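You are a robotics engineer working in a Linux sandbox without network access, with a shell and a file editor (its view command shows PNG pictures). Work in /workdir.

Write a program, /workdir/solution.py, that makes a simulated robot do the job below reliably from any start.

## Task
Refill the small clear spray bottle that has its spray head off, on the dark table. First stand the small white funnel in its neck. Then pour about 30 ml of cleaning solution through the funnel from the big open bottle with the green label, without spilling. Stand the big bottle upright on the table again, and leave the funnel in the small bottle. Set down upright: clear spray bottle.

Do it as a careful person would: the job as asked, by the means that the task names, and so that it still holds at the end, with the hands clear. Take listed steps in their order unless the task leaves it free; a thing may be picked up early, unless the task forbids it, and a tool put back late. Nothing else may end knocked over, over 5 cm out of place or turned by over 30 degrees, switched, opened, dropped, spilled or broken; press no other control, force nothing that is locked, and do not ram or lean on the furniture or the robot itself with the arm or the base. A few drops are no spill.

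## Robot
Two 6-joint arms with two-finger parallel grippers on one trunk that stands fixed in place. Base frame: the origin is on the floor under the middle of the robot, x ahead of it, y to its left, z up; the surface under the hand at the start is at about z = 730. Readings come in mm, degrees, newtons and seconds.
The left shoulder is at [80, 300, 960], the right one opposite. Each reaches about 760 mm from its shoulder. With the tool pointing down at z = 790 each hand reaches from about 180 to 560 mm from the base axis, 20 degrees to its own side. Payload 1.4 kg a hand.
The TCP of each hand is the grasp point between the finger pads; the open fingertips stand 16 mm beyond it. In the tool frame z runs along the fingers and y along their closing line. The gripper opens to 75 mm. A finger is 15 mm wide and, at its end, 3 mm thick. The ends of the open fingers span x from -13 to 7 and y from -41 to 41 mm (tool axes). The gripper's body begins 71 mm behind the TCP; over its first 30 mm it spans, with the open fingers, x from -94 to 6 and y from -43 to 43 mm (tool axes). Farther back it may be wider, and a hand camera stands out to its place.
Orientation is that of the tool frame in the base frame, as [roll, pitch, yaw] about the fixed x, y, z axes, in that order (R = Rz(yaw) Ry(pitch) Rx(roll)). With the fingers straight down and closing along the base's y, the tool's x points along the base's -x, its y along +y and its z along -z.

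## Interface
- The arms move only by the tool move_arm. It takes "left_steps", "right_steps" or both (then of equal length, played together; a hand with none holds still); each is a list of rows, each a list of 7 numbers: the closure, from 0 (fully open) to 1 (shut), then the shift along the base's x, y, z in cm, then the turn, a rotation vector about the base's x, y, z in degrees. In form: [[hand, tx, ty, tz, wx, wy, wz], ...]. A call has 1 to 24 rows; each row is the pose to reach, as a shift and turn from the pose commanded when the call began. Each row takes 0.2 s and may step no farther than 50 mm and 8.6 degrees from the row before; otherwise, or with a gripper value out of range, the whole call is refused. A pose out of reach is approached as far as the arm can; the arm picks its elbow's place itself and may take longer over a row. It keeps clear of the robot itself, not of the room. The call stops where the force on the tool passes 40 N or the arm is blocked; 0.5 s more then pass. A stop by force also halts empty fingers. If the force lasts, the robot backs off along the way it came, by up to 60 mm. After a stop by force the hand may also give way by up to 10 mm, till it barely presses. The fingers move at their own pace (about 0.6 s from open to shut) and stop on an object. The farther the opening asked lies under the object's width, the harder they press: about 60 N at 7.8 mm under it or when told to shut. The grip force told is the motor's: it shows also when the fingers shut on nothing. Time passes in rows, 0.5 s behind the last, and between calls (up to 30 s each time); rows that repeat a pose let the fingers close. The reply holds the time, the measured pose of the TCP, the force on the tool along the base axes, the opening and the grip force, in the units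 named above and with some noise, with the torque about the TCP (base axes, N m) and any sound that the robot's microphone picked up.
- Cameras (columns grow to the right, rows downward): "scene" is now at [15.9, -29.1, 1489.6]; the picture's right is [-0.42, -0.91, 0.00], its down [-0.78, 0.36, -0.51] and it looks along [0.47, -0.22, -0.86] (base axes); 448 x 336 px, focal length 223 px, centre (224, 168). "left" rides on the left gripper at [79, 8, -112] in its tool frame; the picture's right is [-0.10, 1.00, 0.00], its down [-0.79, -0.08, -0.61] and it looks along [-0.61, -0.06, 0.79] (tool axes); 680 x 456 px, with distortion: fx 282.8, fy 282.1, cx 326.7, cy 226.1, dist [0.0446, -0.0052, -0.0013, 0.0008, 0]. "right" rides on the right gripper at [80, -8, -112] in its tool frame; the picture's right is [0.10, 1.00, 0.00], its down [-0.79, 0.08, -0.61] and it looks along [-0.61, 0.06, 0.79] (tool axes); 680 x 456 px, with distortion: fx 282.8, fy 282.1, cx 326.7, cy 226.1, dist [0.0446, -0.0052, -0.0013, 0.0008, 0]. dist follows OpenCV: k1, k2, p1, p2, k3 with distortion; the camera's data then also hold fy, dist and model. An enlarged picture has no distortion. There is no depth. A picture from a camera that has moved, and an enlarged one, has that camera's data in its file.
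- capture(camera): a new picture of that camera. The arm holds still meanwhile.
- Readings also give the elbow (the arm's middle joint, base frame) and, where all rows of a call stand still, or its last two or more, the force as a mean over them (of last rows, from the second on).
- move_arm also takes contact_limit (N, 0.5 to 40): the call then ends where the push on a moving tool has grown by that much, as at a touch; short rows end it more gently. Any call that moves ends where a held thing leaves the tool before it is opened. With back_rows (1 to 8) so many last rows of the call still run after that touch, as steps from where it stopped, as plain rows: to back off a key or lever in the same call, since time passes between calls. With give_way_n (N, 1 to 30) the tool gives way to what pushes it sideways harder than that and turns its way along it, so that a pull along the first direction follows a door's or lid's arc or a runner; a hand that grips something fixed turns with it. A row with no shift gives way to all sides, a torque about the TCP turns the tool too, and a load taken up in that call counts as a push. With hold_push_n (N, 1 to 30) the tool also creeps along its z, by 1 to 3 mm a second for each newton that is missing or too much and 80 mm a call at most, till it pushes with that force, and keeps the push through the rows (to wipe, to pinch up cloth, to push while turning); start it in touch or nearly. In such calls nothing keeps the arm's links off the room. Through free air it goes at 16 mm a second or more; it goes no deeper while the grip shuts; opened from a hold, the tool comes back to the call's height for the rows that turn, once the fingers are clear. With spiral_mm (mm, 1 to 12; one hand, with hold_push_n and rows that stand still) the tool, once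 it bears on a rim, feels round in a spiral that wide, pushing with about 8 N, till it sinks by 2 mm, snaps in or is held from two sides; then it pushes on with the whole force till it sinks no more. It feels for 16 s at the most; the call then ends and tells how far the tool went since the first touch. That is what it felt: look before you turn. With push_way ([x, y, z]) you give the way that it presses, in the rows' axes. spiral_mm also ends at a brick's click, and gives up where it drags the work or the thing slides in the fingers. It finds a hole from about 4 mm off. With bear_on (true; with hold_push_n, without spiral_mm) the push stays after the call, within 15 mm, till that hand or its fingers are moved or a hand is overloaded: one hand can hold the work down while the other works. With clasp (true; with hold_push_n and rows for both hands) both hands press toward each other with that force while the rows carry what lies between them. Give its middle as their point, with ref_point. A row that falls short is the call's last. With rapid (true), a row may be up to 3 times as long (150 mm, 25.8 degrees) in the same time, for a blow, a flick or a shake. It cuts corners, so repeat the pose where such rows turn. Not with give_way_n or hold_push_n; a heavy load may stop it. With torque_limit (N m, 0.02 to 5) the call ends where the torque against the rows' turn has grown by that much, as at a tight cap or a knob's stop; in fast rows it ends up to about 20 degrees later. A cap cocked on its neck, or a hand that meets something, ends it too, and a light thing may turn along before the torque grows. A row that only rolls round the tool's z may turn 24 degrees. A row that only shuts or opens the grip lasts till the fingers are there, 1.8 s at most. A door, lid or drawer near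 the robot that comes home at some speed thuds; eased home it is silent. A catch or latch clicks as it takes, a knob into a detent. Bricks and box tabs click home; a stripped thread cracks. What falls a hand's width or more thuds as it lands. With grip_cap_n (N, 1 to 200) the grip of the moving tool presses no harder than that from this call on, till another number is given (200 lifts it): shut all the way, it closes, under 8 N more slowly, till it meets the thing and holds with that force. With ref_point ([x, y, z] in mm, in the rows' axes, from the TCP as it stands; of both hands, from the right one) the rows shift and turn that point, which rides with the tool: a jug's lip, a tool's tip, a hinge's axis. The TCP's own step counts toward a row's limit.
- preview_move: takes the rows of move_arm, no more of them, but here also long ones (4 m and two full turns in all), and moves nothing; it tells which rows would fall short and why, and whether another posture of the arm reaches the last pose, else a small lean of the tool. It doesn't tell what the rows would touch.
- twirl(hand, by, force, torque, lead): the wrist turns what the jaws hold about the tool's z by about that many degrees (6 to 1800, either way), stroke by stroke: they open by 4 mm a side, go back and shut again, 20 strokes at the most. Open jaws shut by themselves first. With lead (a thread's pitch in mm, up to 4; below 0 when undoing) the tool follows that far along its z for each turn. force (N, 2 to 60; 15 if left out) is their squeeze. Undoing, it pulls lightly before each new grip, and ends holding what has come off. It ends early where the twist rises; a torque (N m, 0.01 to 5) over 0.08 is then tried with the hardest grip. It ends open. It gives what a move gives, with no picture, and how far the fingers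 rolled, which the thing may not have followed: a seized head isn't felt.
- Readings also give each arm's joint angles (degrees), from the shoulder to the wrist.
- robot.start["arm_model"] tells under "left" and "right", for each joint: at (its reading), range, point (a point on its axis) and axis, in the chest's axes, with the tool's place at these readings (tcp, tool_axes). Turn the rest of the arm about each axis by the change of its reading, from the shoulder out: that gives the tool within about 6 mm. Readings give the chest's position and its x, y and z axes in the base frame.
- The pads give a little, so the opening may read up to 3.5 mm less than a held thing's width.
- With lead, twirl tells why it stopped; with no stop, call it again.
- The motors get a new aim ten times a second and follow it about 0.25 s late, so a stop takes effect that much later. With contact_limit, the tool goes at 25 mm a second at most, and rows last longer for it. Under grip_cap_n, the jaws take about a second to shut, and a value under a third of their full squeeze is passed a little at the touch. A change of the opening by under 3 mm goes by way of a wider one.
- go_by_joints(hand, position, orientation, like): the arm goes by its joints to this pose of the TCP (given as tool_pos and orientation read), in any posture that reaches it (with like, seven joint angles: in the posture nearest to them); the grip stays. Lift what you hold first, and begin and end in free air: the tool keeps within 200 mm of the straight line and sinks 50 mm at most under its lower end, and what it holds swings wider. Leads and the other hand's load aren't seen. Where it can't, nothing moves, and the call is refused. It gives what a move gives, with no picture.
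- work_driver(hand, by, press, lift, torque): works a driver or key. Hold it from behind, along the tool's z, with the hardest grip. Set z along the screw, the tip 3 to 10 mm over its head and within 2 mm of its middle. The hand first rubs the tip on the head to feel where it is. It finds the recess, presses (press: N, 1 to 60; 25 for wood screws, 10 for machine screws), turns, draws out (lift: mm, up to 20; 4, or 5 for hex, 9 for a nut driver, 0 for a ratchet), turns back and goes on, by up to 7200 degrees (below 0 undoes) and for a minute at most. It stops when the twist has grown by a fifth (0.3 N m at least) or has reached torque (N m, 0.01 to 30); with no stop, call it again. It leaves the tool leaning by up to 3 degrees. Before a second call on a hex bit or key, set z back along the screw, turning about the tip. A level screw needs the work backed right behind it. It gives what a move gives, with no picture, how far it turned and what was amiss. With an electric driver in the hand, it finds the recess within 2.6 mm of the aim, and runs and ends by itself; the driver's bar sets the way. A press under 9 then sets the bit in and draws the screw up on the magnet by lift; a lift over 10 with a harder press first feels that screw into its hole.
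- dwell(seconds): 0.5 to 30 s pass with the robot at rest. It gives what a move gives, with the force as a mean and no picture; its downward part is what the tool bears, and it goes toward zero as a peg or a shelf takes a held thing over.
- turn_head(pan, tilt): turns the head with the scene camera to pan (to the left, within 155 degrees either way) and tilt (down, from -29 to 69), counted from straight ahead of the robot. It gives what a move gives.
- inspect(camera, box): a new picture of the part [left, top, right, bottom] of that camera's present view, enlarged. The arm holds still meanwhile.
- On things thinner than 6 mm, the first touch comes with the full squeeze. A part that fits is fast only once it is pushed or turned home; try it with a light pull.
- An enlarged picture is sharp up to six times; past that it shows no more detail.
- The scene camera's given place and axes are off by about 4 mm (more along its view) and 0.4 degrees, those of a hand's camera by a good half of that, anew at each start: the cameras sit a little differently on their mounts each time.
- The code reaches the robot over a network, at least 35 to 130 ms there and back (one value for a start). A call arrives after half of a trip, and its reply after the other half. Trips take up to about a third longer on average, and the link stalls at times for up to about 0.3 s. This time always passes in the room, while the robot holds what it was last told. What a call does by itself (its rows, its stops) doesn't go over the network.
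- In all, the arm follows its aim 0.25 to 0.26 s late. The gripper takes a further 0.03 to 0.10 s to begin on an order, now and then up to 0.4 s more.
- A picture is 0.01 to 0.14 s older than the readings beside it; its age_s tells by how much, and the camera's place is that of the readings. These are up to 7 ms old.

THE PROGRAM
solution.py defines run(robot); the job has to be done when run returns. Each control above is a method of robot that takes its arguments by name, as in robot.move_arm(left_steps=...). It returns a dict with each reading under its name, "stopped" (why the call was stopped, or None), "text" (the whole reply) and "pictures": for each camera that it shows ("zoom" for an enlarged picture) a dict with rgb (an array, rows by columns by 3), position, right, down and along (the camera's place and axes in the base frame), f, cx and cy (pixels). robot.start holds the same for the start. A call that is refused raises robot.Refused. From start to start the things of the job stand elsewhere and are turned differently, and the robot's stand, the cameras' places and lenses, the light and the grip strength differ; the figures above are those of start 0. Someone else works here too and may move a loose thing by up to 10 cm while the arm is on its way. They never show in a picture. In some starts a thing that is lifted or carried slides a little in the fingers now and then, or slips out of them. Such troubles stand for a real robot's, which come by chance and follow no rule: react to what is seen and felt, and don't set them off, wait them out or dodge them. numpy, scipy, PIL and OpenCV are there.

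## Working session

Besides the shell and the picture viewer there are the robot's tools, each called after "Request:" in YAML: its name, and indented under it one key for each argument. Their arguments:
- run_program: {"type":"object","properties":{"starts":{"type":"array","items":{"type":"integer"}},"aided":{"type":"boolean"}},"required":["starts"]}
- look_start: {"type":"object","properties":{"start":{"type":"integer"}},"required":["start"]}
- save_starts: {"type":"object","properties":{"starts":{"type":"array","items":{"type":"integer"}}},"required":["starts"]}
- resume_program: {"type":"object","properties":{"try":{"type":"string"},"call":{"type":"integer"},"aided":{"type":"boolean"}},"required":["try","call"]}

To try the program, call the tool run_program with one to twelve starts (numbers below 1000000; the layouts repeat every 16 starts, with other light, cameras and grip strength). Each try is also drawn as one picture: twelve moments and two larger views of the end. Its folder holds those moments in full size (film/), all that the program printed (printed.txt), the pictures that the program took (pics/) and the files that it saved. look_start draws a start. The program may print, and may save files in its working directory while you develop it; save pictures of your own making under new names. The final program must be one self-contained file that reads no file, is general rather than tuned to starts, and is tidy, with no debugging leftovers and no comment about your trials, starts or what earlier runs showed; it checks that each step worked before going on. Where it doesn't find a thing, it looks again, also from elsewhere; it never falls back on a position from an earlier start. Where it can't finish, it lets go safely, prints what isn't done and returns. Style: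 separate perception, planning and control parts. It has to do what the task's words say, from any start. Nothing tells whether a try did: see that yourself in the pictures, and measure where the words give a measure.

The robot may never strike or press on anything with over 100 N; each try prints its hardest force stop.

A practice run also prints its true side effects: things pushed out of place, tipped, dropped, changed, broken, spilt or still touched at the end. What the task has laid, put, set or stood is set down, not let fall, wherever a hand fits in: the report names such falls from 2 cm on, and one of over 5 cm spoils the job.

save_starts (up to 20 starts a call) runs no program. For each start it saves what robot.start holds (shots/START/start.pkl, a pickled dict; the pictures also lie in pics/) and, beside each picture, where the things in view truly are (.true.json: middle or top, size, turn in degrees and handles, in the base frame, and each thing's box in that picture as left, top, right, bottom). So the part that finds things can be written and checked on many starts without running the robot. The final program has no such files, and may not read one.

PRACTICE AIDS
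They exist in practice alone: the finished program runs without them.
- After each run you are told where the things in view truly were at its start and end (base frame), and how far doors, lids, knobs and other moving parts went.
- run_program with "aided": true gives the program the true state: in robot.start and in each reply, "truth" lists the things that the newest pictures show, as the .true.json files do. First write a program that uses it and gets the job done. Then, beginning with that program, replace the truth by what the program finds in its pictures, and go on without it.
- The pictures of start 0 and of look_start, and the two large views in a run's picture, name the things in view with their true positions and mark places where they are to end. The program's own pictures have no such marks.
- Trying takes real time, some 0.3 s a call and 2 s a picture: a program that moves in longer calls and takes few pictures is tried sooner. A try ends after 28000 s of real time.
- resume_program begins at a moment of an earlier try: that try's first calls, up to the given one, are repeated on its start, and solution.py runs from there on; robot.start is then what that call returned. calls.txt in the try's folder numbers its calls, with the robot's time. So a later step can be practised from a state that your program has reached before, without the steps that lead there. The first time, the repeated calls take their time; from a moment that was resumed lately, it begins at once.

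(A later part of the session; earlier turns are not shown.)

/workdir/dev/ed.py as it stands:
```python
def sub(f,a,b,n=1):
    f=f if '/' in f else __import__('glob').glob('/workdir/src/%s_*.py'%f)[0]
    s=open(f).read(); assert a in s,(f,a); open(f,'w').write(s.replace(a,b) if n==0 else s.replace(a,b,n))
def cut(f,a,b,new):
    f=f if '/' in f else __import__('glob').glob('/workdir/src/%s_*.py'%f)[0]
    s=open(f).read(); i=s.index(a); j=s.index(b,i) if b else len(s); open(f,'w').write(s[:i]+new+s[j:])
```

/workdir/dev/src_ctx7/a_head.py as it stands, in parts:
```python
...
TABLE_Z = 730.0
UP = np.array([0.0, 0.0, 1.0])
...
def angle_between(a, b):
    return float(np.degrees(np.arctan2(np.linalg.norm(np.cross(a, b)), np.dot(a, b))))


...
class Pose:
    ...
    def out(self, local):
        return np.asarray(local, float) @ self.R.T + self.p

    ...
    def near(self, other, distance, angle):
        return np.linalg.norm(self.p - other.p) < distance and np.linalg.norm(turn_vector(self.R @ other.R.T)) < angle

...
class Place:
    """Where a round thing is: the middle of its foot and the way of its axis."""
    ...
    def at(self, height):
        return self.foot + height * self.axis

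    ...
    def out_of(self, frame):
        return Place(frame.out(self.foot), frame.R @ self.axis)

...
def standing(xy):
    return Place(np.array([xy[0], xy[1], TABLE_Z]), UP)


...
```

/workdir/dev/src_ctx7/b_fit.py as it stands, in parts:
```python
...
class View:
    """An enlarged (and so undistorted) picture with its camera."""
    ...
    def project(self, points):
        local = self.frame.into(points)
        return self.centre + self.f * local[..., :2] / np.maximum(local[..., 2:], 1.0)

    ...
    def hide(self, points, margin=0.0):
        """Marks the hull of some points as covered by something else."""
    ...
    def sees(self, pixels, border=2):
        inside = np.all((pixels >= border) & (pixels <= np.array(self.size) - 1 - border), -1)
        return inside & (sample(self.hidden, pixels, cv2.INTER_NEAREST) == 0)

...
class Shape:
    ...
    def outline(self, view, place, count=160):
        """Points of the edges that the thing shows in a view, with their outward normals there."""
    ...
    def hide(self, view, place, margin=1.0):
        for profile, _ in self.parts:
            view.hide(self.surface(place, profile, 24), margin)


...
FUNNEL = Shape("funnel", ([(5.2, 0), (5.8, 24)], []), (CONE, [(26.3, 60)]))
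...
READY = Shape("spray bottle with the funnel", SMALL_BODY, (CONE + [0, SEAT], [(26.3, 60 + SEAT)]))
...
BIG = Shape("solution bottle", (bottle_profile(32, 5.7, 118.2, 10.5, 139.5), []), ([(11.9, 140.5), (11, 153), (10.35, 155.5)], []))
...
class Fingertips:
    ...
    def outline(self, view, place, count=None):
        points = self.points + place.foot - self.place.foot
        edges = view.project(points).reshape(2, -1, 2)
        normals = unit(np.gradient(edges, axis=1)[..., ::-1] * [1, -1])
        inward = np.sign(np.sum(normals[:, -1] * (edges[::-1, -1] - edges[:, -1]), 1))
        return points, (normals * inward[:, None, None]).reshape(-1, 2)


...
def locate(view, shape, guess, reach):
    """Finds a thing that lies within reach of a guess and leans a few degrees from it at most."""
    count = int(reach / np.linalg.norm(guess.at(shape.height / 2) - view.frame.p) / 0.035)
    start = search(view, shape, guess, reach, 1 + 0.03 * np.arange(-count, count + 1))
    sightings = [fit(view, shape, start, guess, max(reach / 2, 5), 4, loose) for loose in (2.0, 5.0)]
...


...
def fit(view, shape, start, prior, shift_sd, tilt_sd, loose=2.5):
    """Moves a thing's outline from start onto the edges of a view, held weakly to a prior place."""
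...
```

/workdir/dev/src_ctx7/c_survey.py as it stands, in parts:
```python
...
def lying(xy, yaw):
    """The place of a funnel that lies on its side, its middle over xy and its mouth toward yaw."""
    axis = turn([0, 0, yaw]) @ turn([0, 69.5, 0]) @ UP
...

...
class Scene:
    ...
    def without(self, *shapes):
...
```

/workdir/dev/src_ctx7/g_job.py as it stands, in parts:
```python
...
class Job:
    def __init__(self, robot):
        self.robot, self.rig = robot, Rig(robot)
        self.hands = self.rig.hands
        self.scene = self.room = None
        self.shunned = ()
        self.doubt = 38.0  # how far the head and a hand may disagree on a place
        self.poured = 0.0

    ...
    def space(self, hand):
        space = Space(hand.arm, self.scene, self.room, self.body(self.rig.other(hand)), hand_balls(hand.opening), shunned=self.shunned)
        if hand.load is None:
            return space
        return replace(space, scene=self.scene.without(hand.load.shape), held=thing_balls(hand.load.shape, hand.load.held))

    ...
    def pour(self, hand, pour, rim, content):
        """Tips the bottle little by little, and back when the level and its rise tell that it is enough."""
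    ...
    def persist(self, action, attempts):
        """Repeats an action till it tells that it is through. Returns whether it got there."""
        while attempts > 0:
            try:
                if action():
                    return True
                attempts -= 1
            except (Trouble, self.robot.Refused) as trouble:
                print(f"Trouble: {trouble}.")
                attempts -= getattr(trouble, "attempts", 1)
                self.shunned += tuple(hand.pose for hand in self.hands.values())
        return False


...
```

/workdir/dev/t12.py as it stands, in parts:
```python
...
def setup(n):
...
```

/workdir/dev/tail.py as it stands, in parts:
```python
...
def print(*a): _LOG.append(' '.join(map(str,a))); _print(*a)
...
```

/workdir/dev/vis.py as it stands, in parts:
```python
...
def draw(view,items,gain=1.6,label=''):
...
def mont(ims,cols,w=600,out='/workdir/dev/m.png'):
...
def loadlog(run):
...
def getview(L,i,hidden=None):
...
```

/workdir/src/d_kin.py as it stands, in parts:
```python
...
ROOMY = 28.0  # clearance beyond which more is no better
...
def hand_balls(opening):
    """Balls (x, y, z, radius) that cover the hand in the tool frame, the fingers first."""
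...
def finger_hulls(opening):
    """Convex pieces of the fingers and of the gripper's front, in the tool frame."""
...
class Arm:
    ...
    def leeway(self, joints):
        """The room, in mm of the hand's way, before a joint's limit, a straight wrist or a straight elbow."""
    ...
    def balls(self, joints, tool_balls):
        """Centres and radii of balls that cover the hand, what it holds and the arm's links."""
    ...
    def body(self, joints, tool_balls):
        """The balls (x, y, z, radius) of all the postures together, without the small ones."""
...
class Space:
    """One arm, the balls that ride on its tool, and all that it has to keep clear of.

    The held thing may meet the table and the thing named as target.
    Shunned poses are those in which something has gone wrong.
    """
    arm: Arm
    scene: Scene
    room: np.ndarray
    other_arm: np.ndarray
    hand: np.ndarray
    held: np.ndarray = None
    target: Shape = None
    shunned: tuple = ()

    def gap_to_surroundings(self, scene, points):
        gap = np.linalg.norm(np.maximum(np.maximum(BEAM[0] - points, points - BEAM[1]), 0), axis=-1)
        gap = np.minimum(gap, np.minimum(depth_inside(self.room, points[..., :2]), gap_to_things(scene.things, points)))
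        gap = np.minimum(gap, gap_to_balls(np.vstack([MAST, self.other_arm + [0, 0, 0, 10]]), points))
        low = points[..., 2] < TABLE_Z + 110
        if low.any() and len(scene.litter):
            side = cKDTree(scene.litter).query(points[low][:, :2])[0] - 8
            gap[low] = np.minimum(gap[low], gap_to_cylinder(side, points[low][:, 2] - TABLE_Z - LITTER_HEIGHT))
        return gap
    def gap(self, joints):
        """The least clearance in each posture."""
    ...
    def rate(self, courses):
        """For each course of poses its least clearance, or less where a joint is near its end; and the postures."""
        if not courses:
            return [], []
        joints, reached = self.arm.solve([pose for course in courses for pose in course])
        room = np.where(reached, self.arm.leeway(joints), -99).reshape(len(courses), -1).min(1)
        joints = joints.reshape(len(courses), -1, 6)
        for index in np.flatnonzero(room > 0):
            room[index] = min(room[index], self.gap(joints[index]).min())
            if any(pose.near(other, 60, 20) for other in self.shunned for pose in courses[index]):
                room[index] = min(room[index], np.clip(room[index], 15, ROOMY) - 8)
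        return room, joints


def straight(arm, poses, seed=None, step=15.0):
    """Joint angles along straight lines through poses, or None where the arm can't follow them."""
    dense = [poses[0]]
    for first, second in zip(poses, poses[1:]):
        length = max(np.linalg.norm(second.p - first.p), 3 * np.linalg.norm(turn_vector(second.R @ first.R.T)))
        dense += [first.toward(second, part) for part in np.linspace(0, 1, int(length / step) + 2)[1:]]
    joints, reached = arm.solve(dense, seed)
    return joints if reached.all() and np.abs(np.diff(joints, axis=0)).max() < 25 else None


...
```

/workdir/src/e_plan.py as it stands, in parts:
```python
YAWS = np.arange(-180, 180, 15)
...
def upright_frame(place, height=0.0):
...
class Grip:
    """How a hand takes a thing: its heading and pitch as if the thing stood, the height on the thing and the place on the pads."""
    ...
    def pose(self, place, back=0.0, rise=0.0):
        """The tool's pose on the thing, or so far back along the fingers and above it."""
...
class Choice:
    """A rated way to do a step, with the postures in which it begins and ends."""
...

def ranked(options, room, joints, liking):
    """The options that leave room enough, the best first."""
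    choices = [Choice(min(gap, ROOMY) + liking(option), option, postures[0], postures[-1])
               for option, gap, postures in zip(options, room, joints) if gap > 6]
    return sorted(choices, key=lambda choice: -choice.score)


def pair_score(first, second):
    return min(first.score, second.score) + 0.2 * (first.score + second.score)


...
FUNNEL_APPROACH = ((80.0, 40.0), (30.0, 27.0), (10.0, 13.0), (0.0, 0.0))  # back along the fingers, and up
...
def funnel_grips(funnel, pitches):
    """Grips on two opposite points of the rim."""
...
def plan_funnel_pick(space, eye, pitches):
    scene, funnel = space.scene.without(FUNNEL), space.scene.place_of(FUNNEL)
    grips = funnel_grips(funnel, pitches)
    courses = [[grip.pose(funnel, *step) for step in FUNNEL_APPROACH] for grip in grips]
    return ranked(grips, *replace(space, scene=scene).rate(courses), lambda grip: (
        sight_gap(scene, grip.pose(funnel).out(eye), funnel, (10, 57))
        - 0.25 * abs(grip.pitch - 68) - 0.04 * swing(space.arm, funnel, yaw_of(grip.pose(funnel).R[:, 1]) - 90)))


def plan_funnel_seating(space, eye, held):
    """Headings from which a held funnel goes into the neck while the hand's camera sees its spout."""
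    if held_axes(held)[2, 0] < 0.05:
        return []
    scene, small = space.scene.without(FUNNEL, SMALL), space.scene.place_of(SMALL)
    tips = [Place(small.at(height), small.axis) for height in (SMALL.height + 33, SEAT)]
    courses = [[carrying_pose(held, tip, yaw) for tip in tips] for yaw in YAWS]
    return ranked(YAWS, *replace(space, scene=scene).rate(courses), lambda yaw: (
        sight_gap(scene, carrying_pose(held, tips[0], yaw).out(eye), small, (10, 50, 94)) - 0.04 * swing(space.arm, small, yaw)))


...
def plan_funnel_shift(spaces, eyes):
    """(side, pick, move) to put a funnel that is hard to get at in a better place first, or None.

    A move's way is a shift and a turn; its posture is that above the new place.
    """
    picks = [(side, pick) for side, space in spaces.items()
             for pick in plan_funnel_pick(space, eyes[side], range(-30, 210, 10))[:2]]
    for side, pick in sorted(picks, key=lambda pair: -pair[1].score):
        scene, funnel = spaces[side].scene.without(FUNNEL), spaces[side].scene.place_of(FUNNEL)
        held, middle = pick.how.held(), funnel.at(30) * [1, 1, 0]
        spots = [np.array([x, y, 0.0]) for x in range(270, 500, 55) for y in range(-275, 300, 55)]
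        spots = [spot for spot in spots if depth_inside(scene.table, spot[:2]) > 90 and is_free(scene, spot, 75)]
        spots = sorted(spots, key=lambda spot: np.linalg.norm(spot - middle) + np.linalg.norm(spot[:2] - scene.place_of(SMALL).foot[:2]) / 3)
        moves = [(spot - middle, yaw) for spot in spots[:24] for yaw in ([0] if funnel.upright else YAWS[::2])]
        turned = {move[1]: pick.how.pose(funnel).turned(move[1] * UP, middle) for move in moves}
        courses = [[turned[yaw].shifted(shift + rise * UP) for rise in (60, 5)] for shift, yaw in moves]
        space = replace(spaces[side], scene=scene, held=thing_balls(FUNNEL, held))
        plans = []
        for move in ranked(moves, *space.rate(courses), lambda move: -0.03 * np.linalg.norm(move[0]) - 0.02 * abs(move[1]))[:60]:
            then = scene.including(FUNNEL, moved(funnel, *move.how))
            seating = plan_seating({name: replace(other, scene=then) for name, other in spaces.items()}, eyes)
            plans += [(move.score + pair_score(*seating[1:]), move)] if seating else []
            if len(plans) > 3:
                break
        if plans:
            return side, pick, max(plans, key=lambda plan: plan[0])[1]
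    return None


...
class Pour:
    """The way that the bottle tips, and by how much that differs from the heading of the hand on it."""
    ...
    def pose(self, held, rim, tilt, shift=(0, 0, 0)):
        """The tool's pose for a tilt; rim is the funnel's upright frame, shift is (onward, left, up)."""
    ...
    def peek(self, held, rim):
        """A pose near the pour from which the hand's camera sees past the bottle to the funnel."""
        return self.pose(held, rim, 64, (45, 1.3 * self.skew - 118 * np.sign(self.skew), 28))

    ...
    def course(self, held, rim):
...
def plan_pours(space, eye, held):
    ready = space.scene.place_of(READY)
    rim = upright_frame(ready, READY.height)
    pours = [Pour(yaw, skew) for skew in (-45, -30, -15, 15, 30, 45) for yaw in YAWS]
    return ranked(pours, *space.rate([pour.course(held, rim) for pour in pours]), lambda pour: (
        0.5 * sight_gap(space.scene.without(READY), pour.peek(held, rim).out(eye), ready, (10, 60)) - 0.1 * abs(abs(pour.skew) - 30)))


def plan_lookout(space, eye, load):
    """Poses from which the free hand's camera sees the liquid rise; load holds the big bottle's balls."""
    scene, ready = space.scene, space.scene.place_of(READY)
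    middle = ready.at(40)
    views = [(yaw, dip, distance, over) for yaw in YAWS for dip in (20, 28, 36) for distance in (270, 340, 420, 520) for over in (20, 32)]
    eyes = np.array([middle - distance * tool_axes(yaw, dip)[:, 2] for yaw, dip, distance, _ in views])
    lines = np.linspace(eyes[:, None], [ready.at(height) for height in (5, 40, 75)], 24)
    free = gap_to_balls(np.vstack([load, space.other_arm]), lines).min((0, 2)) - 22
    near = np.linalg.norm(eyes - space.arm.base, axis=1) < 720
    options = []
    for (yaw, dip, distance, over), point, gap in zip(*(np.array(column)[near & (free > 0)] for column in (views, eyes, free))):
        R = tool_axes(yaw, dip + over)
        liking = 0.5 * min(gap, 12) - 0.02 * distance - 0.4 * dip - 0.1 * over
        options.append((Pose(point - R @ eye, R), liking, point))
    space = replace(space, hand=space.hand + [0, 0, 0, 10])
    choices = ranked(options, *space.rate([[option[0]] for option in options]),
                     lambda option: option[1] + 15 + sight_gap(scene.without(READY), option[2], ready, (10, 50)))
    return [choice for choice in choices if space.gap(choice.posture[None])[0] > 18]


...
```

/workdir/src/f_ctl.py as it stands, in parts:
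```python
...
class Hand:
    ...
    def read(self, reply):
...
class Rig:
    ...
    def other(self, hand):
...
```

```bash
cd /workdir && cat > dev/t24.py <<'EOF'
# visibility of READY from a peek pose
__name__='x'; exec(open('/workdir/dev/t12.py').read())
CR=np.array([[0.10,1,0],[-0.79,0.08,-0.61],[-0.61,0.06,0.79]]).T
def view_of(pose,held,ready):
    R=pose.R@CR; v=View(dict(rgb=np.zeros((456,680,3))+40,position=pose.out(EYE['right']),right=R[:,0],down=R[:,1],along=R[:,2],f=283,cx=327,cy=226))
    for h in finger_hulls(63): v.hide(pose.out(h),1.5)
    BIG.hide(v,held.out_of(pose),2.0); return v
ready=standing((500,0)); rim=upright_frame(ready,READY.height); ims=[]
for p,h in ((25,78),(25,100),(17,108)):
  held=Grip(0,p,h,(-3,0,0)).held()
  for k in (-15,-30,30,45):
    o=[]
    for tilt,on,up in ((64,45,28),(52,35,10),(45,30,0),(52,15,10),(64,10,28)):
        P=Pour(0,k); pose=P.pose(held,rim,tilt,(on,1.3*k-118*np.sign(k),up)); v=view_of(pose,held,ready)
        pts,_=READY.outline(v,ready); w=pose.out([-44,0,-165])-rim.p; e=pose.out(EYE['right'])-ready.at(50)
        o.append('%d/%d: %.2f w%.0f,%.0f el%.0f'%(tilt,on,v.sees(v.project(pts)).mean(),w[0],w[2],90-angle_between(e,UP)))
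        if (p,h)==(25,100) and k in(-30,45) and on in (45,35,15): ims.append(draw(v,[(READY,ready,(0,255,0))]))
    print(p,h,k,' | '.join(o))
mont(ims,3,400)
EOF
python3 dev/t24.py
```

```text
25 78 -15 64/45: 1.00 w-3,222 el61 | 52/35: 1.00 w-47,217 el52 | 45/30: 1.00 w-67,198 el47 | 52/15: 1.00 w-67,217 el49 | 64/10: 0.91 w-38,222 el55
25 78 -30 64/45: 1.00 w3,210 el63 | 52/35: 1.00 w-39,207 el54 | 45/30: 1.00 w-58,189 el48 | 52/15: 1.00 w-59,207 el51 | 64/10: 0.92 w-32,210 el56
25 78 30 64/45: 1.00 w3,210 el62 | 52/35: 1.00 w-39,207 el54 | 45/30: 1.00 w-58,189 el48 | 52/15: 0.95 w-59,207 el51 | 64/10: 0.85 w-32,210 el56
25 78 45 64/45: 0.97 w12,191 el62 | 52/35: 1.00 w-26,190 el54 | 45/30: 0.96 w-43,174 el48 | 52/15: 0.94 w-46,190 el50 | 64/10: 0.85 w-23,191 el55
25 100 -15 64/45: 1.00 w17,231 el65 | 52/35: 1.00 w-30,230 el57 | 45/30: 1.00 w-51,214 el51 | 52/15: 1.00 w-50,230 el54 | 64/10: 1.00 w-18,231 el59
25 100 -30 64/45: 1.00 w23,219 el68 | 52/35: 1.00 w-21,220 el59 | 45/30: 1.00 w-42,205 el54 | 52/15: 1.00 w-41,220 el56 | 64/10: 1.00 w-12,219 el61
25 100 30 64/45: 1.00 w23,219 el67 | 52/35: 1.00 w-21,220 el59 | 45/30: 1.00 w-42,205 el53 | 52/15: 1.00 w-41,220 el55 | 64/10: 0.96 w-12,219 el61
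25 100 45 64/45: 1.00 w32,201 el67 | 52/35: 1.00 w-8,204 el59 | 45/30: 1.00 w-27,190 el53 | 52/15: 1.00 w-28,204 el55 | 64/10: 0.94 w-3,201 el60
17 108 -15 64/45: 1.00 w1,238 el63 | 52/35: 1.00 w-47,234 el55 | 45/30: 0.86 w-69,215 el49 | 52/15: 1.00 w-67,234 el52 | 64/10: 1.00 w-34,238 el57
17 108 -30 64/45: 1.00 w7,225 el65 | 52/35: 0.89 w-38,222 el57 | 45/30: 0.75 w-58,205 el51 | 52/15: 1.00 w-58,222 el53 | 64/10: 1.00 w-28,225 el58
17 108 30 64/45: 1.00 w7,225 el65 | 52/35: 1.00 w-38,222 el57 | 45/30: 1.00 w-58,205 el51 | 52/15: 1.00 w-58,222 el53 | 64/10: 1.00 w-28,225 el58
17 108 45 64/45: 1.00 w17,204 el64 | 52/35: 1.00 w-23,204 el57 | 45/30: 1.00 w-42,189 el51 | 52/15: 1.00 w-43,204 el53 | 64/10: 1.00 w-18,204 el58
```

```bash
cd /workdir && python3 - <<'EOF'
exec(open('dev/ed.py').read())
sub('e','return self.pose(held, rim, 64, (45, 1.3 * self.skew - 118 * np.sign(self.skew), 28))','return self.pose(held, rim, 58, (25, 1.3 * self.skew - 118 * np.sign(self.skew), 18))')
EOF
sed -i 's/((64,45,28),(52,35,10),(45,30,0),(52,15,10),(64,10,28))/((64,45,28),(58,25,18))/' dev/t24.py; python3 dev/t24.py & python3 dev/t22.py 11; wait
```

```text
25 78 -15 64/45: 1.00 w-3,222 el61 | 58/25: 1.00 w-41,223 el54
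25 78 -30 64/45: 1.00 w3,210 el63 | 58/25: 1.00 w-34,212 el56
25 78 30 64/45: 1.00 w3,210 el62 | 58/25: 0.95 w-34,212 el56
25 78 45 64/45: 0.97 w12,191 el62 | 58/25: 0.94 w-23,194 el55
25 100 -15 64/45: 1.00 w17,231 el65 | 58/25: 1.00 w-23,235 el59
25 100 -30 64/45: 1.00 w23,219 el68 | 58/25: 1.00 w-16,223 el61
25 100 30 64/45: 1.00 w23,219 el67 | 58/25: 1.00 w-16,223 el60
25 100 45 64/45: 1.00 w32,201 el67 | 58/25: 1.00 w-4,206 el60
17 108 -15 64/45: 1.00 w1,238 el63 | 58/25: 1.00 w-39,240 el56
17 108 -30 64/45: 1.00 w7,225 el65 | 58/25: 1.00 w-31,227 el58
17 108 30 64/45: 1.00 w7,225 el65 | 58/25: 1.00 w-31,227 el58
17 108 45 64/45: 1.00 w17,204 el64 | 58/25: 1.00 w-19,208 el58
right -5(y-20 p17 h108) gap [51. 29. 27. 20.  8.  9. 25. 61.] slack [54. 77. 77. 52. 34. 34. 42. 59.] ['13(y-30 k-45)', '13(y75 k45)', '13(y-60 k-45)', '13(y-45 k-45)', '13(y90 k45)']
right 1(y25 p25 h110) gap [52. 65. 28. 18. 11. 24. 46. 98.] slack [72. 64. 67. 43. 26. 24. 29. 42.] ['8(y75 k45)', '8(y-60 k-45)', '8(y-45 k-45)', '8(y90 k45)', '8(y-30 k-45)']
right 2(y-20 p25 h100) gap [51. 32. 27. 20. 10. 15. 34. 76.] slack [54. 53. 56. 34. 18. 17. 21. 33.] ['9(y-60 k-45)', '9(y75 k45)', '9(y-45 k-45)', '9(y90 k45)', '9(y-75 k-45)']
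```

```bash
cd /workdir && sed -i 's/for tilt,on,up in .*/for tilt,on,up,sd in ((64,45,28,-118),(58,25,18,-118),(58,25,18,100),(58,25,18,118),(64,45,28,100),(64,45,28,85)):/; s/1.3\*k-118\*np.sign(k)/1.3*k+sd*np.sign(k)/; s/if (p,h)==(25,100) and k in(-30,45) and on in (45,35,15)/if (p,h)==(25,100) and k==-30/' dev/t24.py; python3 dev/t24.py
```

```text
25 78 -15 64/45: 1.00 w-3,222 el61 | 58/25: 1.00 w-41,223 el54 | 58/25: 0.28 w-41,223 el46 | 58/25: 0.42 w-41,223 el44 | 64/45: 0.37 w-3,222 el50 | 64/45: 0.27 w-3,222 el51
25 78 -30 64/45: 1.00 w3,210 el63 | 58/25: 1.00 w-34,212 el56 | 58/25: 0.09 w-34,212 el40 | 58/25: 0.16 w-34,212 el38 | 64/45: 0.16 w3,210 el43 | 64/45: 0.09 w3,210 el45
25 78 30 64/45: 1.00 w3,210 el62 | 58/25: 0.95 w-34,212 el56 | 58/25: 0.20 w-34,212 el42 | 58/25: 0.32 w-34,212 el40 | 64/45: 0.29 w3,210 el45 | 64/45: 0.19 w3,210 el47
25 78 45 64/45: 0.97 w12,191 el62 | 58/25: 0.94 w-23,194 el55 | 58/25: 0.00 w-23,194 el36 | 58/25: 0.07 w-23,194 el34 | 64/45: 0.06 w12,191 el38 | 64/45: 0.02 w12,191 el40
25 100 -15 64/45: 1.00 w17,231 el65 | 58/25: 1.00 w-23,235 el59 | 58/25: 0.37 w-23,235 el49 | 58/25: 0.57 w-23,235 el47 | 64/45: 0.52 w17,231 el52 | 64/45: 0.31 w17,231 el54
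25 100 -30 64/45: 1.00 w23,219 el68 | 58/25: 1.00 w-16,223 el61 | 58/25: 0.13 w-16,223 el43 | 58/25: 0.20 w-16,223 el41 | 64/45: 0.19 w23,219 el45 | 64/45: 0.13 w23,219 el47
25 100 30 64/45: 1.00 w23,219 el67 | 58/25: 1.00 w-16,223 el60 | 58/25: 0.27 w-16,223 el44 | 58/25: 0.43 w-16,223 el43 | 64/45: 0.36 w23,219 el48 | 64/45: 0.23 w23,219 el49
25 100 45 64/45: 1.00 w32,201 el67 | 58/25: 1.00 w-4,206 el60 | 58/25: 0.04 w-4,206 el38 | 58/25: 0.11 w-4,206 el37 | 64/45: 0.09 w32,201 el40 | 64/45: 0.05 w32,201 el42
17 108 -15 64/45: 1.00 w1,238 el63 | 58/25: 1.00 w-39,240 el56 | 58/25: 0.39 w-39,240 el47 | 58/25: 0.56 w-39,240 el45 | 64/45: 0.52 w1,238 el51 | 64/45: 0.33 w1,238 el53
17 108 -30 64/45: 1.00 w7,225 el65 | 58/25: 1.00 w-31,227 el58 | 58/25: 0.13 w-31,227 el41 | 58/25: 0.22 w-31,227 el40 | 64/45: 0.20 w7,225 el44 | 64/45: 0.13 w7,225 el46
17 108 30 64/45: 1.00 w7,225 el65 | 58/25: 1.00 w-31,227 el58 | 58/25: 0.26 w-31,227 el43 | 58/25: 0.48 w-31,227 el41 | 64/45: 0.39 w7,225 el46 | 64/45: 0.24 w7,225 el48
17 108 45 64/45: 1.00 w17,204 el64 | 58/25: 1.00 w-19,208 el58 | 58/25: 0.04 w-19,208 el37 | 58/25: 0.11 w-19,208 el36 | 64/45: 0.09 w17,204 el40 | 64/45: 0.04 w17,204 el41
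```

View /workdir/dev/m.png

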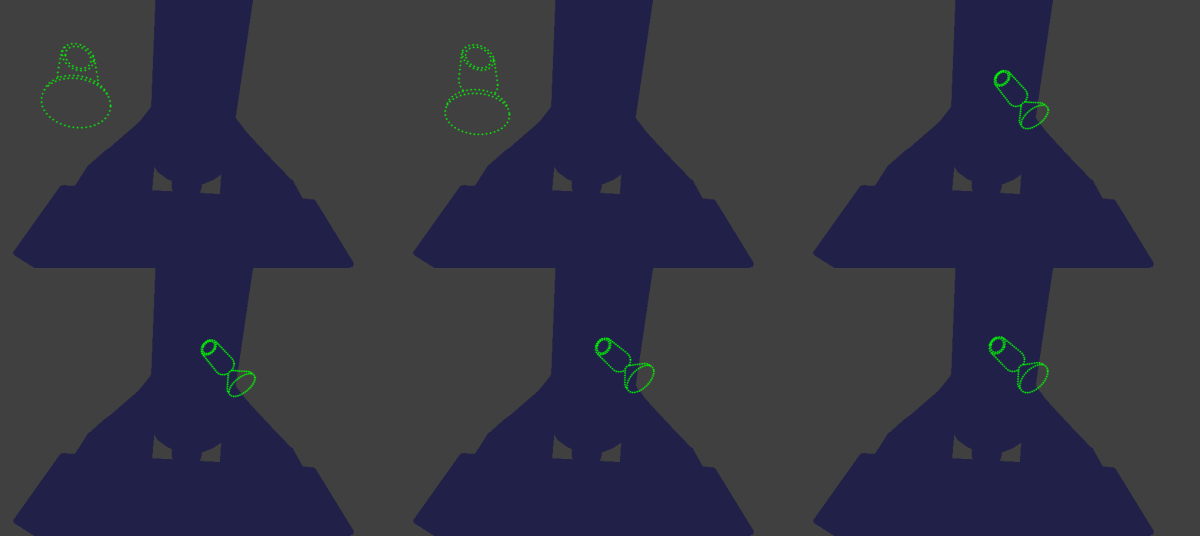

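```bash
cd /workdir && python3 - <<'EOF'
exec(open('dev/ed.py').read())
sub('e','return self.pose(held, rim, 58, (25, 1.3 * self.skew - 118 * np.sign(self.skew), 18))','return self.pose(held, rim, 60, (32, 1.3 * self.skew - 112 * np.sign(self.skew), 20))')
sub('e','for skew in (-45, -30, -15, 15, 30, 45)','for skew in (-45, -37, -28, -15, 15, 28, 37, 45)')
EOF
python3 dev/t22.py 11 & python3 dev/t12.py 11 5 6 3; wait
```

```text
right -5(y-20 p17 h108) gap [51. 29. 27. 20.  8.  9. 25. 61.] slack [54. 77. 77. 52. 34. 34. 42. 59.] ['16(y90 k37)', '16(y-45 k-37)', '15(y-60 k-37)', '14(y-30 k-37)', '13(y75 k37)']
right 1(y25 p25 h110) gap [52. 65. 28. 18. 11. 24. 46. 98.] slack [72. 64. 67. 43. 26. 24. 29. 42.] ['8(y-60 k-45)', '8(y-45 k-45)', '8(y90 k45)', '8(y-75 k-45)', '8(y135 k45)']
right 2(y-20 p25 h100) gap [51. 32. 27. 20. 10. 15. 34. 76.] slack [54. 53. 56. 34. 18. 17. 21. 33.] ['9(y-60 k-45)', '9(y75 k45)', '9(y-45 k-45)', '9(y90 k45)', '9(y-75 k-45)']
11 right 23(y30 p48 h57) 28(y30) | right 2(y-20 p25 h100) 9(y-60 k-45) L23 az165 el28 d520 2s 7s
5 right 25(y15 p80 h57) 21(y75) | right 19(y-45 p25 h78) 23(y15 k28) L19 az135 el28 d520 2s 11s
6 right 24(y60 p80 h57) 27(y0) | right 20(y10 p33 h100) 18(y90 k15) L27 az90 el28 d420 2s 11s
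3 right 25(y60 p55 h57) 28(y45) | left 21(y5 p25 h78) 23(y0 k28) L28 az-120 el20 d340 2s 11s
```

```bash
cd /workdir && (K=3 S=1 timeout 560 python3 dev/t18.py 0 1 2 3 4 5 6 > dev/o_a.txt 2>&1 & K=3 S=2 timeout 560 python3 dev/t18.py 7 8 9 10 11 12 14 15 > dev/o_b.txt 2>&1; wait); cat dev/o_a.txt dev/o_b.txt | cut -c1-120
```

```text
0 [470. -93.] yaw -128 SHIFT right -26(y62 p160 h57) 7 (array([-90.36,  92.86,   0.  ]), np.int64(-90)) 10s
0 [371.  17.] yaw -28 right -2(y-18 p40 h57) 27(y60) 1s
0 [475. -61.] yaw 91 SHIFT left -2(y271 p120 h57) 16 (array([-40.14,   5.91,   0.  ]), np.int64(30)) 6s
1 [ 284. -135.] yaw 104 right 9(y104 p55 h57) 28(y15) 1s
1 [ 267. -179.] yaw -132 SHIFT left -11(y-132 p-10 h57) 15 (array([57.93, 14.26,  0.  ]), np.int64(30)) 9s
1 [ 333. -138.] yaw -86 SHIFT right -4(y94 p120 h57) 15 (array([-7.9 , 83.27,  0.  ]), np.int64(0)) 6s
2 [262. 109.] yaw -5 left 6(y-5 p40 h57) 27(y-15) 1s
2 [374.   4.] yaw 81 left 6(y81 p55 h57) 28(y-45) 1s
2 [267.  95.] yaw -122 SHIFT left -7(y-122 p0 h57) 16 (array([58.33, 15.42,  0.  ]), np.int64(0)) 6s
3 [270. 202.] yaw -138 SHIFT left -13(y-148 p10 h57) 11 (array([ 0.15, 17.79,  0.  ]), np.int64(60)) 5s
3 [380. 139.] yaw 41 NONE 1s
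3 [459. 235.] yaw 10 NONE 1s
4 [403.  20.] yaw 51 SHIFT left 6(y51 p50 h57) 14 (array([ -77.78, -185.37,    0.  ]), np.int64(0)) 45s
4 [271. -53.] yaw -86 right 4(y-86 p55 h57) 28(y0) 1s
4 [257.  -9.] yaw 4 right 0(y4 p40 h57) 28(y0) 1s
5 [ 453. -114.] yaw 115 right 6(y115 p48 h57) 20(y-30) 1s
5 [ 418. -221.] yaw -111 NONE 1s
5 [ 426. -208.] yaw 130 right 7(y130 p55 h57) 20(y-30) 1s
6 [332. -60.] yaw 52 left 7(y52 p55 h57) 13(y-120) 1s
6 [ 324. -132.] yaw -79 right 0(y-69 p55 h57) 21(y105) 1s
6 [254. -97.] yaw 110 SHIFT left -5(y290 p140 h57) 16 (array([ 71.24, -12.94,   0.  ]), np.int64(0)) 5s
7 [256. 113.] yaw 113 NONE 1s
7 [241.  45.] yaw 82 SHIFT right 2(y82 p20 h57) 16 (array([ 84.  , -45.23,   0.  ]), np.int64(-30)) 4s
7 [311.  81.] yaw -81 left -1(y-71 p40 h57) 28(y-45) 0s
8 [228.  33.] yaw 61 left 2(y61 p40 h57) 27(y-45) 1s
8 [225. -28.] yaw 168 SHIFT left -25(y358 p190 h57) 9 (array([100.04,  27.81,   0.  ]), np.int64(60)) 4s
8 [240.  52.] yaw 4 left 7(y4 p48 h57) 28(y-45) 1s
9 [218. -94.] yaw -65 right 7(y-65 p55 h57) 27(y0) 1s
9 [264.  46.] yaw -142 SHIFT left -11(y-142 p-10 h57) 16 (array([5.86, 9.15, 0.  ]), np.int64(60)) 5s
9 [236. -32.] yaw 65 left 2(y65 p40 h57) 23(y-45) 1s
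10 [473. -70.] yaw -34 SHIFT right -3(y-34 p10 h57) 17 (array([-37.81,  15.49,   0.  ]), np.int64(-30)) 10s
10 [473. -37.] yaw 130 right 3(y130 p40 h57) 27(y15) 1s
10 [575. -38.] yaw 41 SHIFT right -7(y41 p-10 h57) 12 (array([-140.18,  -16.98,    0.  ]), np.int64(90)) 26s
11 [501.  40.] yaw 69 left -3(y59 p40 h57) 28(y-30) 1s
11 [536.  31.] yaw -102 SHIFT right -4(y78 p130 h57) 16 (array([-45.95,  23.55,   0.  ]), np.int64(-30)) 5s
11 [625.  48.] yaw 73 NONE 1s
12 [410. 160.] yaw 121 SHIFT left -2(y301 p120 h57) 16 (array([-30.41,   5.41,   0.  ]), np.int64(-30)) 7s
12 [417. 187.] yaw 33 NONE 1s
12 [291. 243.] yaw -109 left 7(y-109 p55 h57) 26(y30) 1s
14 [496. -75.] yaw 37 SHIFT right -4(y37 p0 h57) 14 (array([-60.93,  19.84,   0.  ]), np.int64(90)) 26s
14 [ 516. -108.] yaw 120 right 1(y110 p55 h57) 28(y15) 1s
14 [ 443. -102.] yaw -4 SHIFT right 1(y-4 p20 h57) 17 (array([-8.13, -8.29,  0.  ]), np.int64(120)) 10s
15 [ 300. -216.] yaw 157 SHIFT right -13(y337 p170 h57) 17 (array([25.27, -4.44,  0.  ]), np.int64(-60)) 8s
15 [ 299. -251.] yaw 42 right 7(y42 p48 h57) 28(y-15) 1s
15 [ 437. -228.] yaw -98 SHIFT right -2(y-98 p20 h57) 18 (array([-1.99, 63.08,  0.  ]), np.int64(0)) 6s
```

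```bash
cd /workdir && cat > dev/t25.py <<'EOF'
__name__='x'; exec(open('/workdir/dev/t12.py').read())
for n,xy,yaw in ((3,(380,139),41),(3,(459,235),10),(5,(418,-221),-111),(7,(256,113),113),(11,(625,48),73),(12,(417,187),33)):
    sc,sp,park=setup(n); f=lying(np.array(xy,float),yaw); sc=sc.without(FUNNEL)
    print(n,xy,yaw,[(a.name[:5],b.foot[:2].round().tolist()) for a,b in sc.things if np.linalg.norm(b.foot[:2]-xy)<200],'litter',np.linalg.norm(sc.litter-xy,axis=1).min().round())
    R=[]
    for s in sp:
        S=replace(sp[s],scene=sc); G=funnel_grips(f,range(-30,210,10)); room,q=S.rate([[x.pose(f,*st) for st in FUNNEL_APPROACH] for x in G])
        R+=[(r,s,x,qq,S) for r,x,qq in zip(room,G,q)]
    for r,s,x,q,S in sorted(R,key=lambda r:-r[0])[:2]:
        c,rr=S.arm.balls(q,S.hand); gg=np.minimum(S.gap_to_surroundings(S.scene,c),c[...,2]-TABLE_Z)-rr; i,j=np.unravel_index(gg.argmin(),gg.shape)
        print('   ',s,'%.0f'%r,'y%.0f p%d'%(x.yaw,x.pitch),'lee',S.arm.leeway(q).round(),'gap',S.gap(q).round(),S.hand[j] if j<len(S.hand) else 'link%d'%(j-len(S.hand)),'at',c[i,j].round())
EOF
python3 dev/t25.py
```

```text
3 (380, 139) 41 [('cappe', [492.0, 173.0]), ('spray', [456.0, 5.0]), ('cappe', [456.0, 126.0])] litter 29.0
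    left 4 y211 p170 lee [24. 21. 20. 19.] gap [44. 15.  9.  4.] [-5.  39.5 10.   5.5] at [423. 124. 756.]
    left 3 y211 p160 lee [5. 7. 7. 7.] gap [38. 12.  9.  3.] [-5.  39.5 10.   5.5] at [423. 123. 756.]
3 (459, 235) 10 [('solut', [481.0, 321.0]), ('cappe', [492.0, 173.0]), ('cappe', [456.0, 126.0])] litter 121.0
    left -11 y10 p-30 lee [ 75.  88.  96. 100.] gap [ 43.   9.  -7. -11.] [-83.5  49.5 -62.   13.5] at [474. 288. 859.]
    left -13 y10 p20 lee [37. 54. 60. 63.] gap [  6. -10. -13. -13.] [ -7.5  49.5 -62.   13.5] at [478. 289. 822.]
5 (418, -221) -111 [('spray', [467.0, -342.0]), ('cappe', [452.0, -287.0]), ('cappe', [509.0, -278.0])] litter 40.0
    left 5 y-101 p-30 lee [39. 24. 16. 11.] gap [72. 28. 13.  5.] [-5.  39.5 10.   5.5] at [ 445. -261.  759.]
    right 5 y79 p160 lee [103. 136. 149. 147.] gap [36.  9.  6.  5.] [  0.5 -39.5  10.    5.5] at [ 446. -261.  757.]
7 (256, 113) 113 [] litter 32.0
    right -0 y313 p190 lee [27. 16. 11.  9.] gap [88. 42. 16. -0.] [ -5.  -39.5  10.    5.5] at [212. 118. 763.]
    left -0 y313 p170 lee [ 39.  74.  91. 103.] gap [77. 39. 15. -0.] [ -5.  -39.5  10.    5.5] at [212. 117. 763.]
11 (625, 48) 73 [('spray', [565.0, -80.0])] litter 166.0
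    right -2 y63 p-30 lee [42. 16.  5. -2.] gap [ 24. -26. -37. -30.] [  86.    0. -120.   26.] at [573. -78. 783.]
    right -4 y53 p-20 lee [41. 14.  2. -4.] gap [ 45. -12. -28. -25.] [  86.    0. -120.   26.] at [556. -66. 807.]
12 (417, 187) 33 [('spray', [484.0, 72.0]), ('solut', [534.0, 307.0]), ('cappe', [512.0, 199.0]), ('cappe', [476.0, 153.0])] litter 106.0
    left 1 y13 p0 lee [116. 116. 117. 119.] gap [53. 17.  6.  1.] [ 0.5 39.5 10.   5.5] at [421. 232. 736.]
    left 1 y13 p-10 lee [89. 93. 96. 98.] gap [56. 18.  6.  1.] [ 0.5 39.5 10.   5.5] at [422. 232. 736.]
```

```bash
cd /workdir && python3 - <<'EOF'
exec(open('dev/ed.py').read())
sub('d','''    Shunned poses are those in which something has gone wrong.
''','''    Shunned poses are those in which something has gone wrong; courses with less than the least gap don't count.
''')
sub('d','    shunned: tuple = ()\n','    shunned: tuple = ()\n    least_gap: float = 6.0\n')
cut('d','''        room = np.where(reached, self.arm.leeway''','''def straight''','''        room = np.where(reached, self.arm.leeway(joints), 0).reshape(len(courses), -1).min(1)
        room, joints = np.where(room > 0, room, -np.inf), joints.reshape(len(courses), -1, 6)
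        for index in np.flatnonzero(room > 0):
            room[index] = min(room[index], self.gap(joints[index]).min())
            if any(pose.near(other, 60, 20) for other in self.shunned for pose in courses[index]):
                room[index] = min(room[index], np.clip(room[index], 15, ROOMY) - 8)
        return room, joints


''')
cut('e','def ranked(','def pair_score','''def ranked(space, options, courses, liking):
    """The options whose courses leave room enough, the best first."""
    choices = [Choice(min(gap, ROOMY) + liking(option), option, postures[0], postures[-1])
               for option, gap, postures in zip(options, *space.rate(courses)) if gap > space.least_gap]
    return sorted(choices, key=lambda choice: -choice.score)


''')
sub('e','ranked(grips, *replace(space, scene=scene).rate(courses), lambda','ranked(replace(space, scene=scene), grips, courses, lambda',0)
sub('e','ranked(YAWS, *replace(space, scene=scene).rate(courses), lambda','ranked(replace(space, scene=scene), YAWS, courses, lambda')
sub('e','ranked(moves, *space.rate(courses), lambda','ranked(space, moves, courses, lambda')
sub('e','ranked(pours, *space.rate([pour.course(held, rim) for pour in pours]), lambda','ranked(space, pours, [pour.course(held, rim) for pour in pours], lambda')
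sub('e','ranked(options, *space.rate([[option[0]] for option in options]),','ranked(space, options, [[option[0]] for option in options],')
sub('g','''        self.shunned = ()
''','''        self.shunned = ()
        self.least_gap = 6.0
''')
sub('g','''        space = Space(hand.arm, self.scene, self.room, self.body(self.rig.other(hand)), hand_balls(hand.opening), shunned=self.shunned)
''','''        space = Space(hand.arm, self.scene, self.room, self.body(self.rig.other(hand)), hand_balls(hand.opening),
                      shunned=self.shunned, least_gap=self.least_gap)
''')
sub('g','''                self.shunned += tuple(hand.pose for hand in self.hands.values())
''','''                self.shunned += tuple(hand.pose for hand in self.hands.values())
                self.least_gap -= 4.0 * isinstance(trouble, Impasse)
''')
EOF
grep -n "ranked(" src/*.py | cut -c1-150; sed -n 1,45p runs/027_start73/log.txt | cut -c1-190
```

```text
src/e_plan.py:108:def ranked(space, options, courses, liking):
src/e_plan.py:142:    return ranked(replace(space, scene=scene), grips, courses, lambda grip: (
src/e_plan.py:154:    return ranked(replace(space, scene=scene), YAWS, courses, lambda yaw: (
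src/e_plan.py:190:        for move in ranked(space, moves, courses, lambda move: -0.03 * np.linalg.norm(move[0]) - 0.02 * abs(move[1]))[:60]:
src/e_plan.py:225:    return ranked(replace(space, scene=scene), grips, courses, lambda grip: (
src/e_plan.py:263:    return ranked(space, pours, [pour.course(held, rim) for pour in pours], lambda pour: (
src/e_plan.py:282:    choices = ranked(space, options, [[option[0]] for option in options],
  5.8 #13 f25 v2 survey [('spray bottle', [481.0, -197.0]), ('capped bottle', [450.0, -284.0]), ('capped bottle', [506.0, -276.0]), ('funnel', [203.0, -7.0]), ('solution bottle', [694.0, -33
  5.8 #13 f25 v2 plan None
  5.8 #13 f25 v2 plan ['right', '12 Grip(yaw=(-15), pitch=120, height=61.0, pad=(-4, 0, 0))', '25 (array([66.8, 62.4,  0. ]), 0)']
 30.5 #14 f25 v2 travel right [ 293.2 -295.1 1128.4] lag [ 0.3 -0.5  0.2  0.1  0.4 -0. ]
 30.5 #15 f26 v3 calibrate True [  80.5   -6.5 -113.8] s1.00 m1.00
 37.1 #17 f26 v3 travel right [239.1 -16.6 902.9] lag [ 0.1  0.  -0.3  0.2  0.3 -0. ]
 37.1 #18 f28 v4 sight right funnel [202.8  17.7 727.4] [-3.  -3.7] s1.00 m1.00 F[203, -4, 760] t0
Trouble: the funnel isn't where it was.
 46.3 #23 f32 v6 travel right [ 224.4 -295.4 1091. ] lag [-0.4 -0.1 -0.2  0.2 -0.4 -0.5]
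 47.4 #34 f64 v8 survey [('spray bottle', [481.0, -197.0]), ('funnel', [256.0, -125.0]), ('capped bottle', [450.0, -284.0]), ('capped bottle', [506.0, -276.0]), ('solution bottle', [695.0, -
 47.4 #34 f64 v8 plan None
 47.4 #34 f64 v8 plan ['left', '-9 Grip(yaw=np.float64(293.68377597574107), pitch=160, height=57.0, pad=(-4, 0, 5))', '17 (array([ 80.5, -11. ,   0. ]), (0))']
 80.0 #35 f64 v8 travel left [ 293.3  295.7 1129.8] lag [ 0.2 -0.1 -0.4  0.6  0.5  0.2]
 80.0 #36 f65 v9 calibrate True [  80.7    5.8 -113.1] s1.00 m0.88
 86.2 #38 f65 v9 travel left [231.5 -72.1 882.4] lag [ 0.1 -0.1 -0.4  0.7  0.   0.2]
 86.2 #39 f67 v10 sight left funnel [ 256.8 -134.   736.6] [-20.6  50.3] s1.00 m0.89 F[243, -96, 746] t69
 88.4 #41 f69 v11 sight left funnel [ 256.5 -134.7  736.4] [-21.1  50.2] s1.00 m0.72 F[243, -96, 746] t69
 90.2 #43 f71 v12 sight left funnel [ 252.2 -135.8  736.3] [-20.7  50.1] s1.00 m0.96 F[243, -96, 746] t69
 91.7 #45 f73 v13 sight left funnel [ 250.1 -134.6  732.8] [-19.4  48.6] s1.00 m0.74 F[243, -96, 746] t69
 93.3 #47 f75 v14 sight left funnel [ 250.1 -133.9  735.9] [-20.3  50.1] s1.00 m0.92 F[243, -96, 746] t69
 94.8 #49 f77 v15 sight left funnel [ 250.9 -134.9  733.1] [-19.4  48.5] s1.00 m0.74 F[243, -96, 746] t69
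 96.4 #51 f79 v16 sight left funnel [ 250.6 -134.   736.1] [-20.4  50.1] s1.00 m0.90 F[243, -96, 746] t69
 98.0 #53 f81 v17 sight left funnel [ 250.9 -134.6  733.2] [-19.6  48.5] s1.00 m0.73 F[243, -96, 746] t69
 99.6 #55 f83 v18 sight left funnel [ 252.2 -133.2  735.8] [-20.6  50. ] s1.00 m0.91 F[243, -96, 746] t69
103.2 #58 f85 v19 held [-0.5  0.   9.4] [ 55.2  -0.4 -15.3] s0.77 m0.96 open 50.2 10.2 | at [ 240.1 -107.6  745.3] t70.6 F[242, -96, 746] t69
106.7 #60 f85 v19    go err [-2.4  4.5 -5.6] [1.2 0.7 0.1]
108.4 #61 f85 v19 travel left [311.1 -84.4 823.3] lag [ 0.1 -0.6  0.3  0.  -0.4  0.1]
108.4 #62 f87 v20 held [-0.5  0.   9.4] [ 55.2  -0.4 -15.3] s0.77 m0.94 open 50.2 10.1 | at [ 321.8 -108.6  806.6] t74.3 F[322, -98, 806] t73
110.6 #64 f89 v21 held [-0.5  0.   9.4] [ 55.2  -0.3 -15.3] s0.76 m0.96 open 50.2 10.1 | at [ 323.  -118.9  787.6] t71.2 F[326, -107, 787] t70
112.3 #65 f89 v21    go err [-2.9  3.6 -7.4] [1.  0.6 0. ]
125.8 #72 f89 v21 travel left [ 225.3  293.7 1094.2] lag [ 0.8  0.8 -1.5  0.9  0.4  0.4]
126.8 #83 f120 v23 survey [('spray bottle', [481.0, -197.0]), ('funnel', [338.0, -135.0]), ('capped bottle', [450.0, -284.0]), ('capped bottle', [506.0, -276.0]), ('solution bottle', [695.0,
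126.8 #83 f120 v23 plan ['right', '8 Grip(yaw=np.float64(113.35474105069902), pitch=55, height=57.0, pad=(-4, 0, 5))', '27 -15']
164.9 #85 f120 v23 travel right [299.9 -43.9 867.4] lag [-0.2  0.1 -0.4 -0.  -0.2 -0. ]
164.9 #86 f122 v24 sight right funnel [ 328.5 -104.1  727.8] [-23.3  47.1] s1.00 m0.93 F[326, -106, 745] t70
166.9 #88 f124 v25 sight right funnel [ 327.1 -106.9  728.8] [-23.4  47.1] s1.00 m0.95 F[326, -106, 745] t70
168.5 #90 f126 v26 sight right funnel [ 327.2 -110.3  729.8] [-23.2  47.2] s1.00 m0.96 F[326, -106, 745] t70
169.8 #92 f128 v27 sight right funnel [ 326.6 -111.9  730.3] [-23.1  47.2] s1.00 m0.95 F[326, -106, 745] t70
173.3 #95 f130 v28 held [-2.3  0.   4.3] [-32.7  -0.1 -47.1] s0.80 m0.97 open 49.4 7.6 | at [314.9 -87.6 741.8] t66.6 F[326, -107, 745] t69
185.0 #99 f130 v28 travel right [ 476.7 -197.3  915. ] lag [ 0.1  0.1  0.2 -0.4  0.2  0.1]
185.0 #100 f132 v29 held [-2.7  0.1  5.3] [-33.1  -0.  -46.8] s0.80 m0.93 open 49.4 7.7 | at [ 481.5 -196.   885.2] t0.5 F[476, -201, 874] t5
185.0 #100 f134 v29 tip [-6.5 -6.8 18.7] a-8.1 small [ 497.3 -188.5  743.5] [-4.8 -0.4] s0.73 m0.96 S[481, -194, 777] t0
187.5 #102 f136 v30 held [-2.4  0.1  4.4] [-32.8  -0.  -46.9] s0.80 m0.92 open 49.4 7.4 | at [ 484.  -191.8  885.4] t4.5 F[481, -198, 871] t0
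187.5 #102 f138 v30 tip [-0.4 -4.4 16.1] a-1.5 small [ 496.  -186.4  745.8] [-4.8 -0.4] s0.56 m0.97 S[481, -194, 777] t0
189.0 #104 f140 v31 held [-2.2  0.   4.1] [-32.7  -0.  -47. ] s0.80 m0.86 open 49.4 8.0 | at [ 484.  -189.1  880.3] t5.2 F[481, -196, 866] t1
```

```bash
cd /workdir && cat > dev/t26.py <<'EOF'
exec(open('/workdir/dev/vis.py').read())
L=loadlog('27:73'); ims=[]
for vi in (11,12,13,14,15,17):
    F=[f for f in L['fits'] if f['view']==vi][0]; v=getview(L,vi,F['hidden']); gs=Place(*F['prior']); st=Place(*F['start'])
    o=[]
    for name,s,lo in (('srch',st,2),('srch',st,5),('guess',gs,2),('guess',gs,4),('guess',gs,8)):
        r=fit(v,FUNNEL,s,gs,5,4,lo); o.append('%s%d %.2f z%.1f'%(name,lo,r.match,r.place.foot[2]))
    print(vi,st.foot-gs.foot,o)
    if vi in(13,14): ims.append(draw(v,[(FUNNEL,locate(v,FUNNEL,gs,10).place,(0,255,0))]))
mont(ims,2,640)
EOF
python3 dev/t26.py
```

```text
11 [-5.35  1.93  4.51] ['srch2 0.96 z736.3', 'srch5 0.96 z736.3', 'guess2 0.72 z735.7', 'guess4 0.95 z736.3', 'guess8 0.94 z736.3']
12 [-2.53  2.04  4.34] ['srch2 0.70 z733.8', 'srch5 0.73 z733.0', 'guess2 0.92 z736.6', 'guess4 0.92 z736.6', 'guess8 0.72 z732.8']
13 [-0.71  2.15 -1.52] ['srch2 0.91 z735.9', 'srch5 0.66 z734.9', 'guess2 0.74 z730.9', 'guess4 0.63 z734.6', 'guess8 0.65 z735.0']
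14 [0.92 0.16 6.36] ['srch2 0.76 z733.3', 'srch5 0.78 z732.8', 'guess2 0.62 z732.8', 'guess4 0.91 z737.3', 'guess8 0.91 z737.3']
15 [-0.95  2.86 -2.04] ['srch2 0.90 z736.1', 'srch5 0.90 z736.1', 'guess2 0.70 z734.2', 'guess4 0.70 z731.8', 'guess8 0.70 z731.7']
17 [ 1.68  0.59 -6.27] ['srch2 0.92 z735.8', 'srch5 0.92 z735.8', 'guess2 0.71 z731.9', 'guess4 0.65 z731.4', 'guess8 0.62 z733.9']
```

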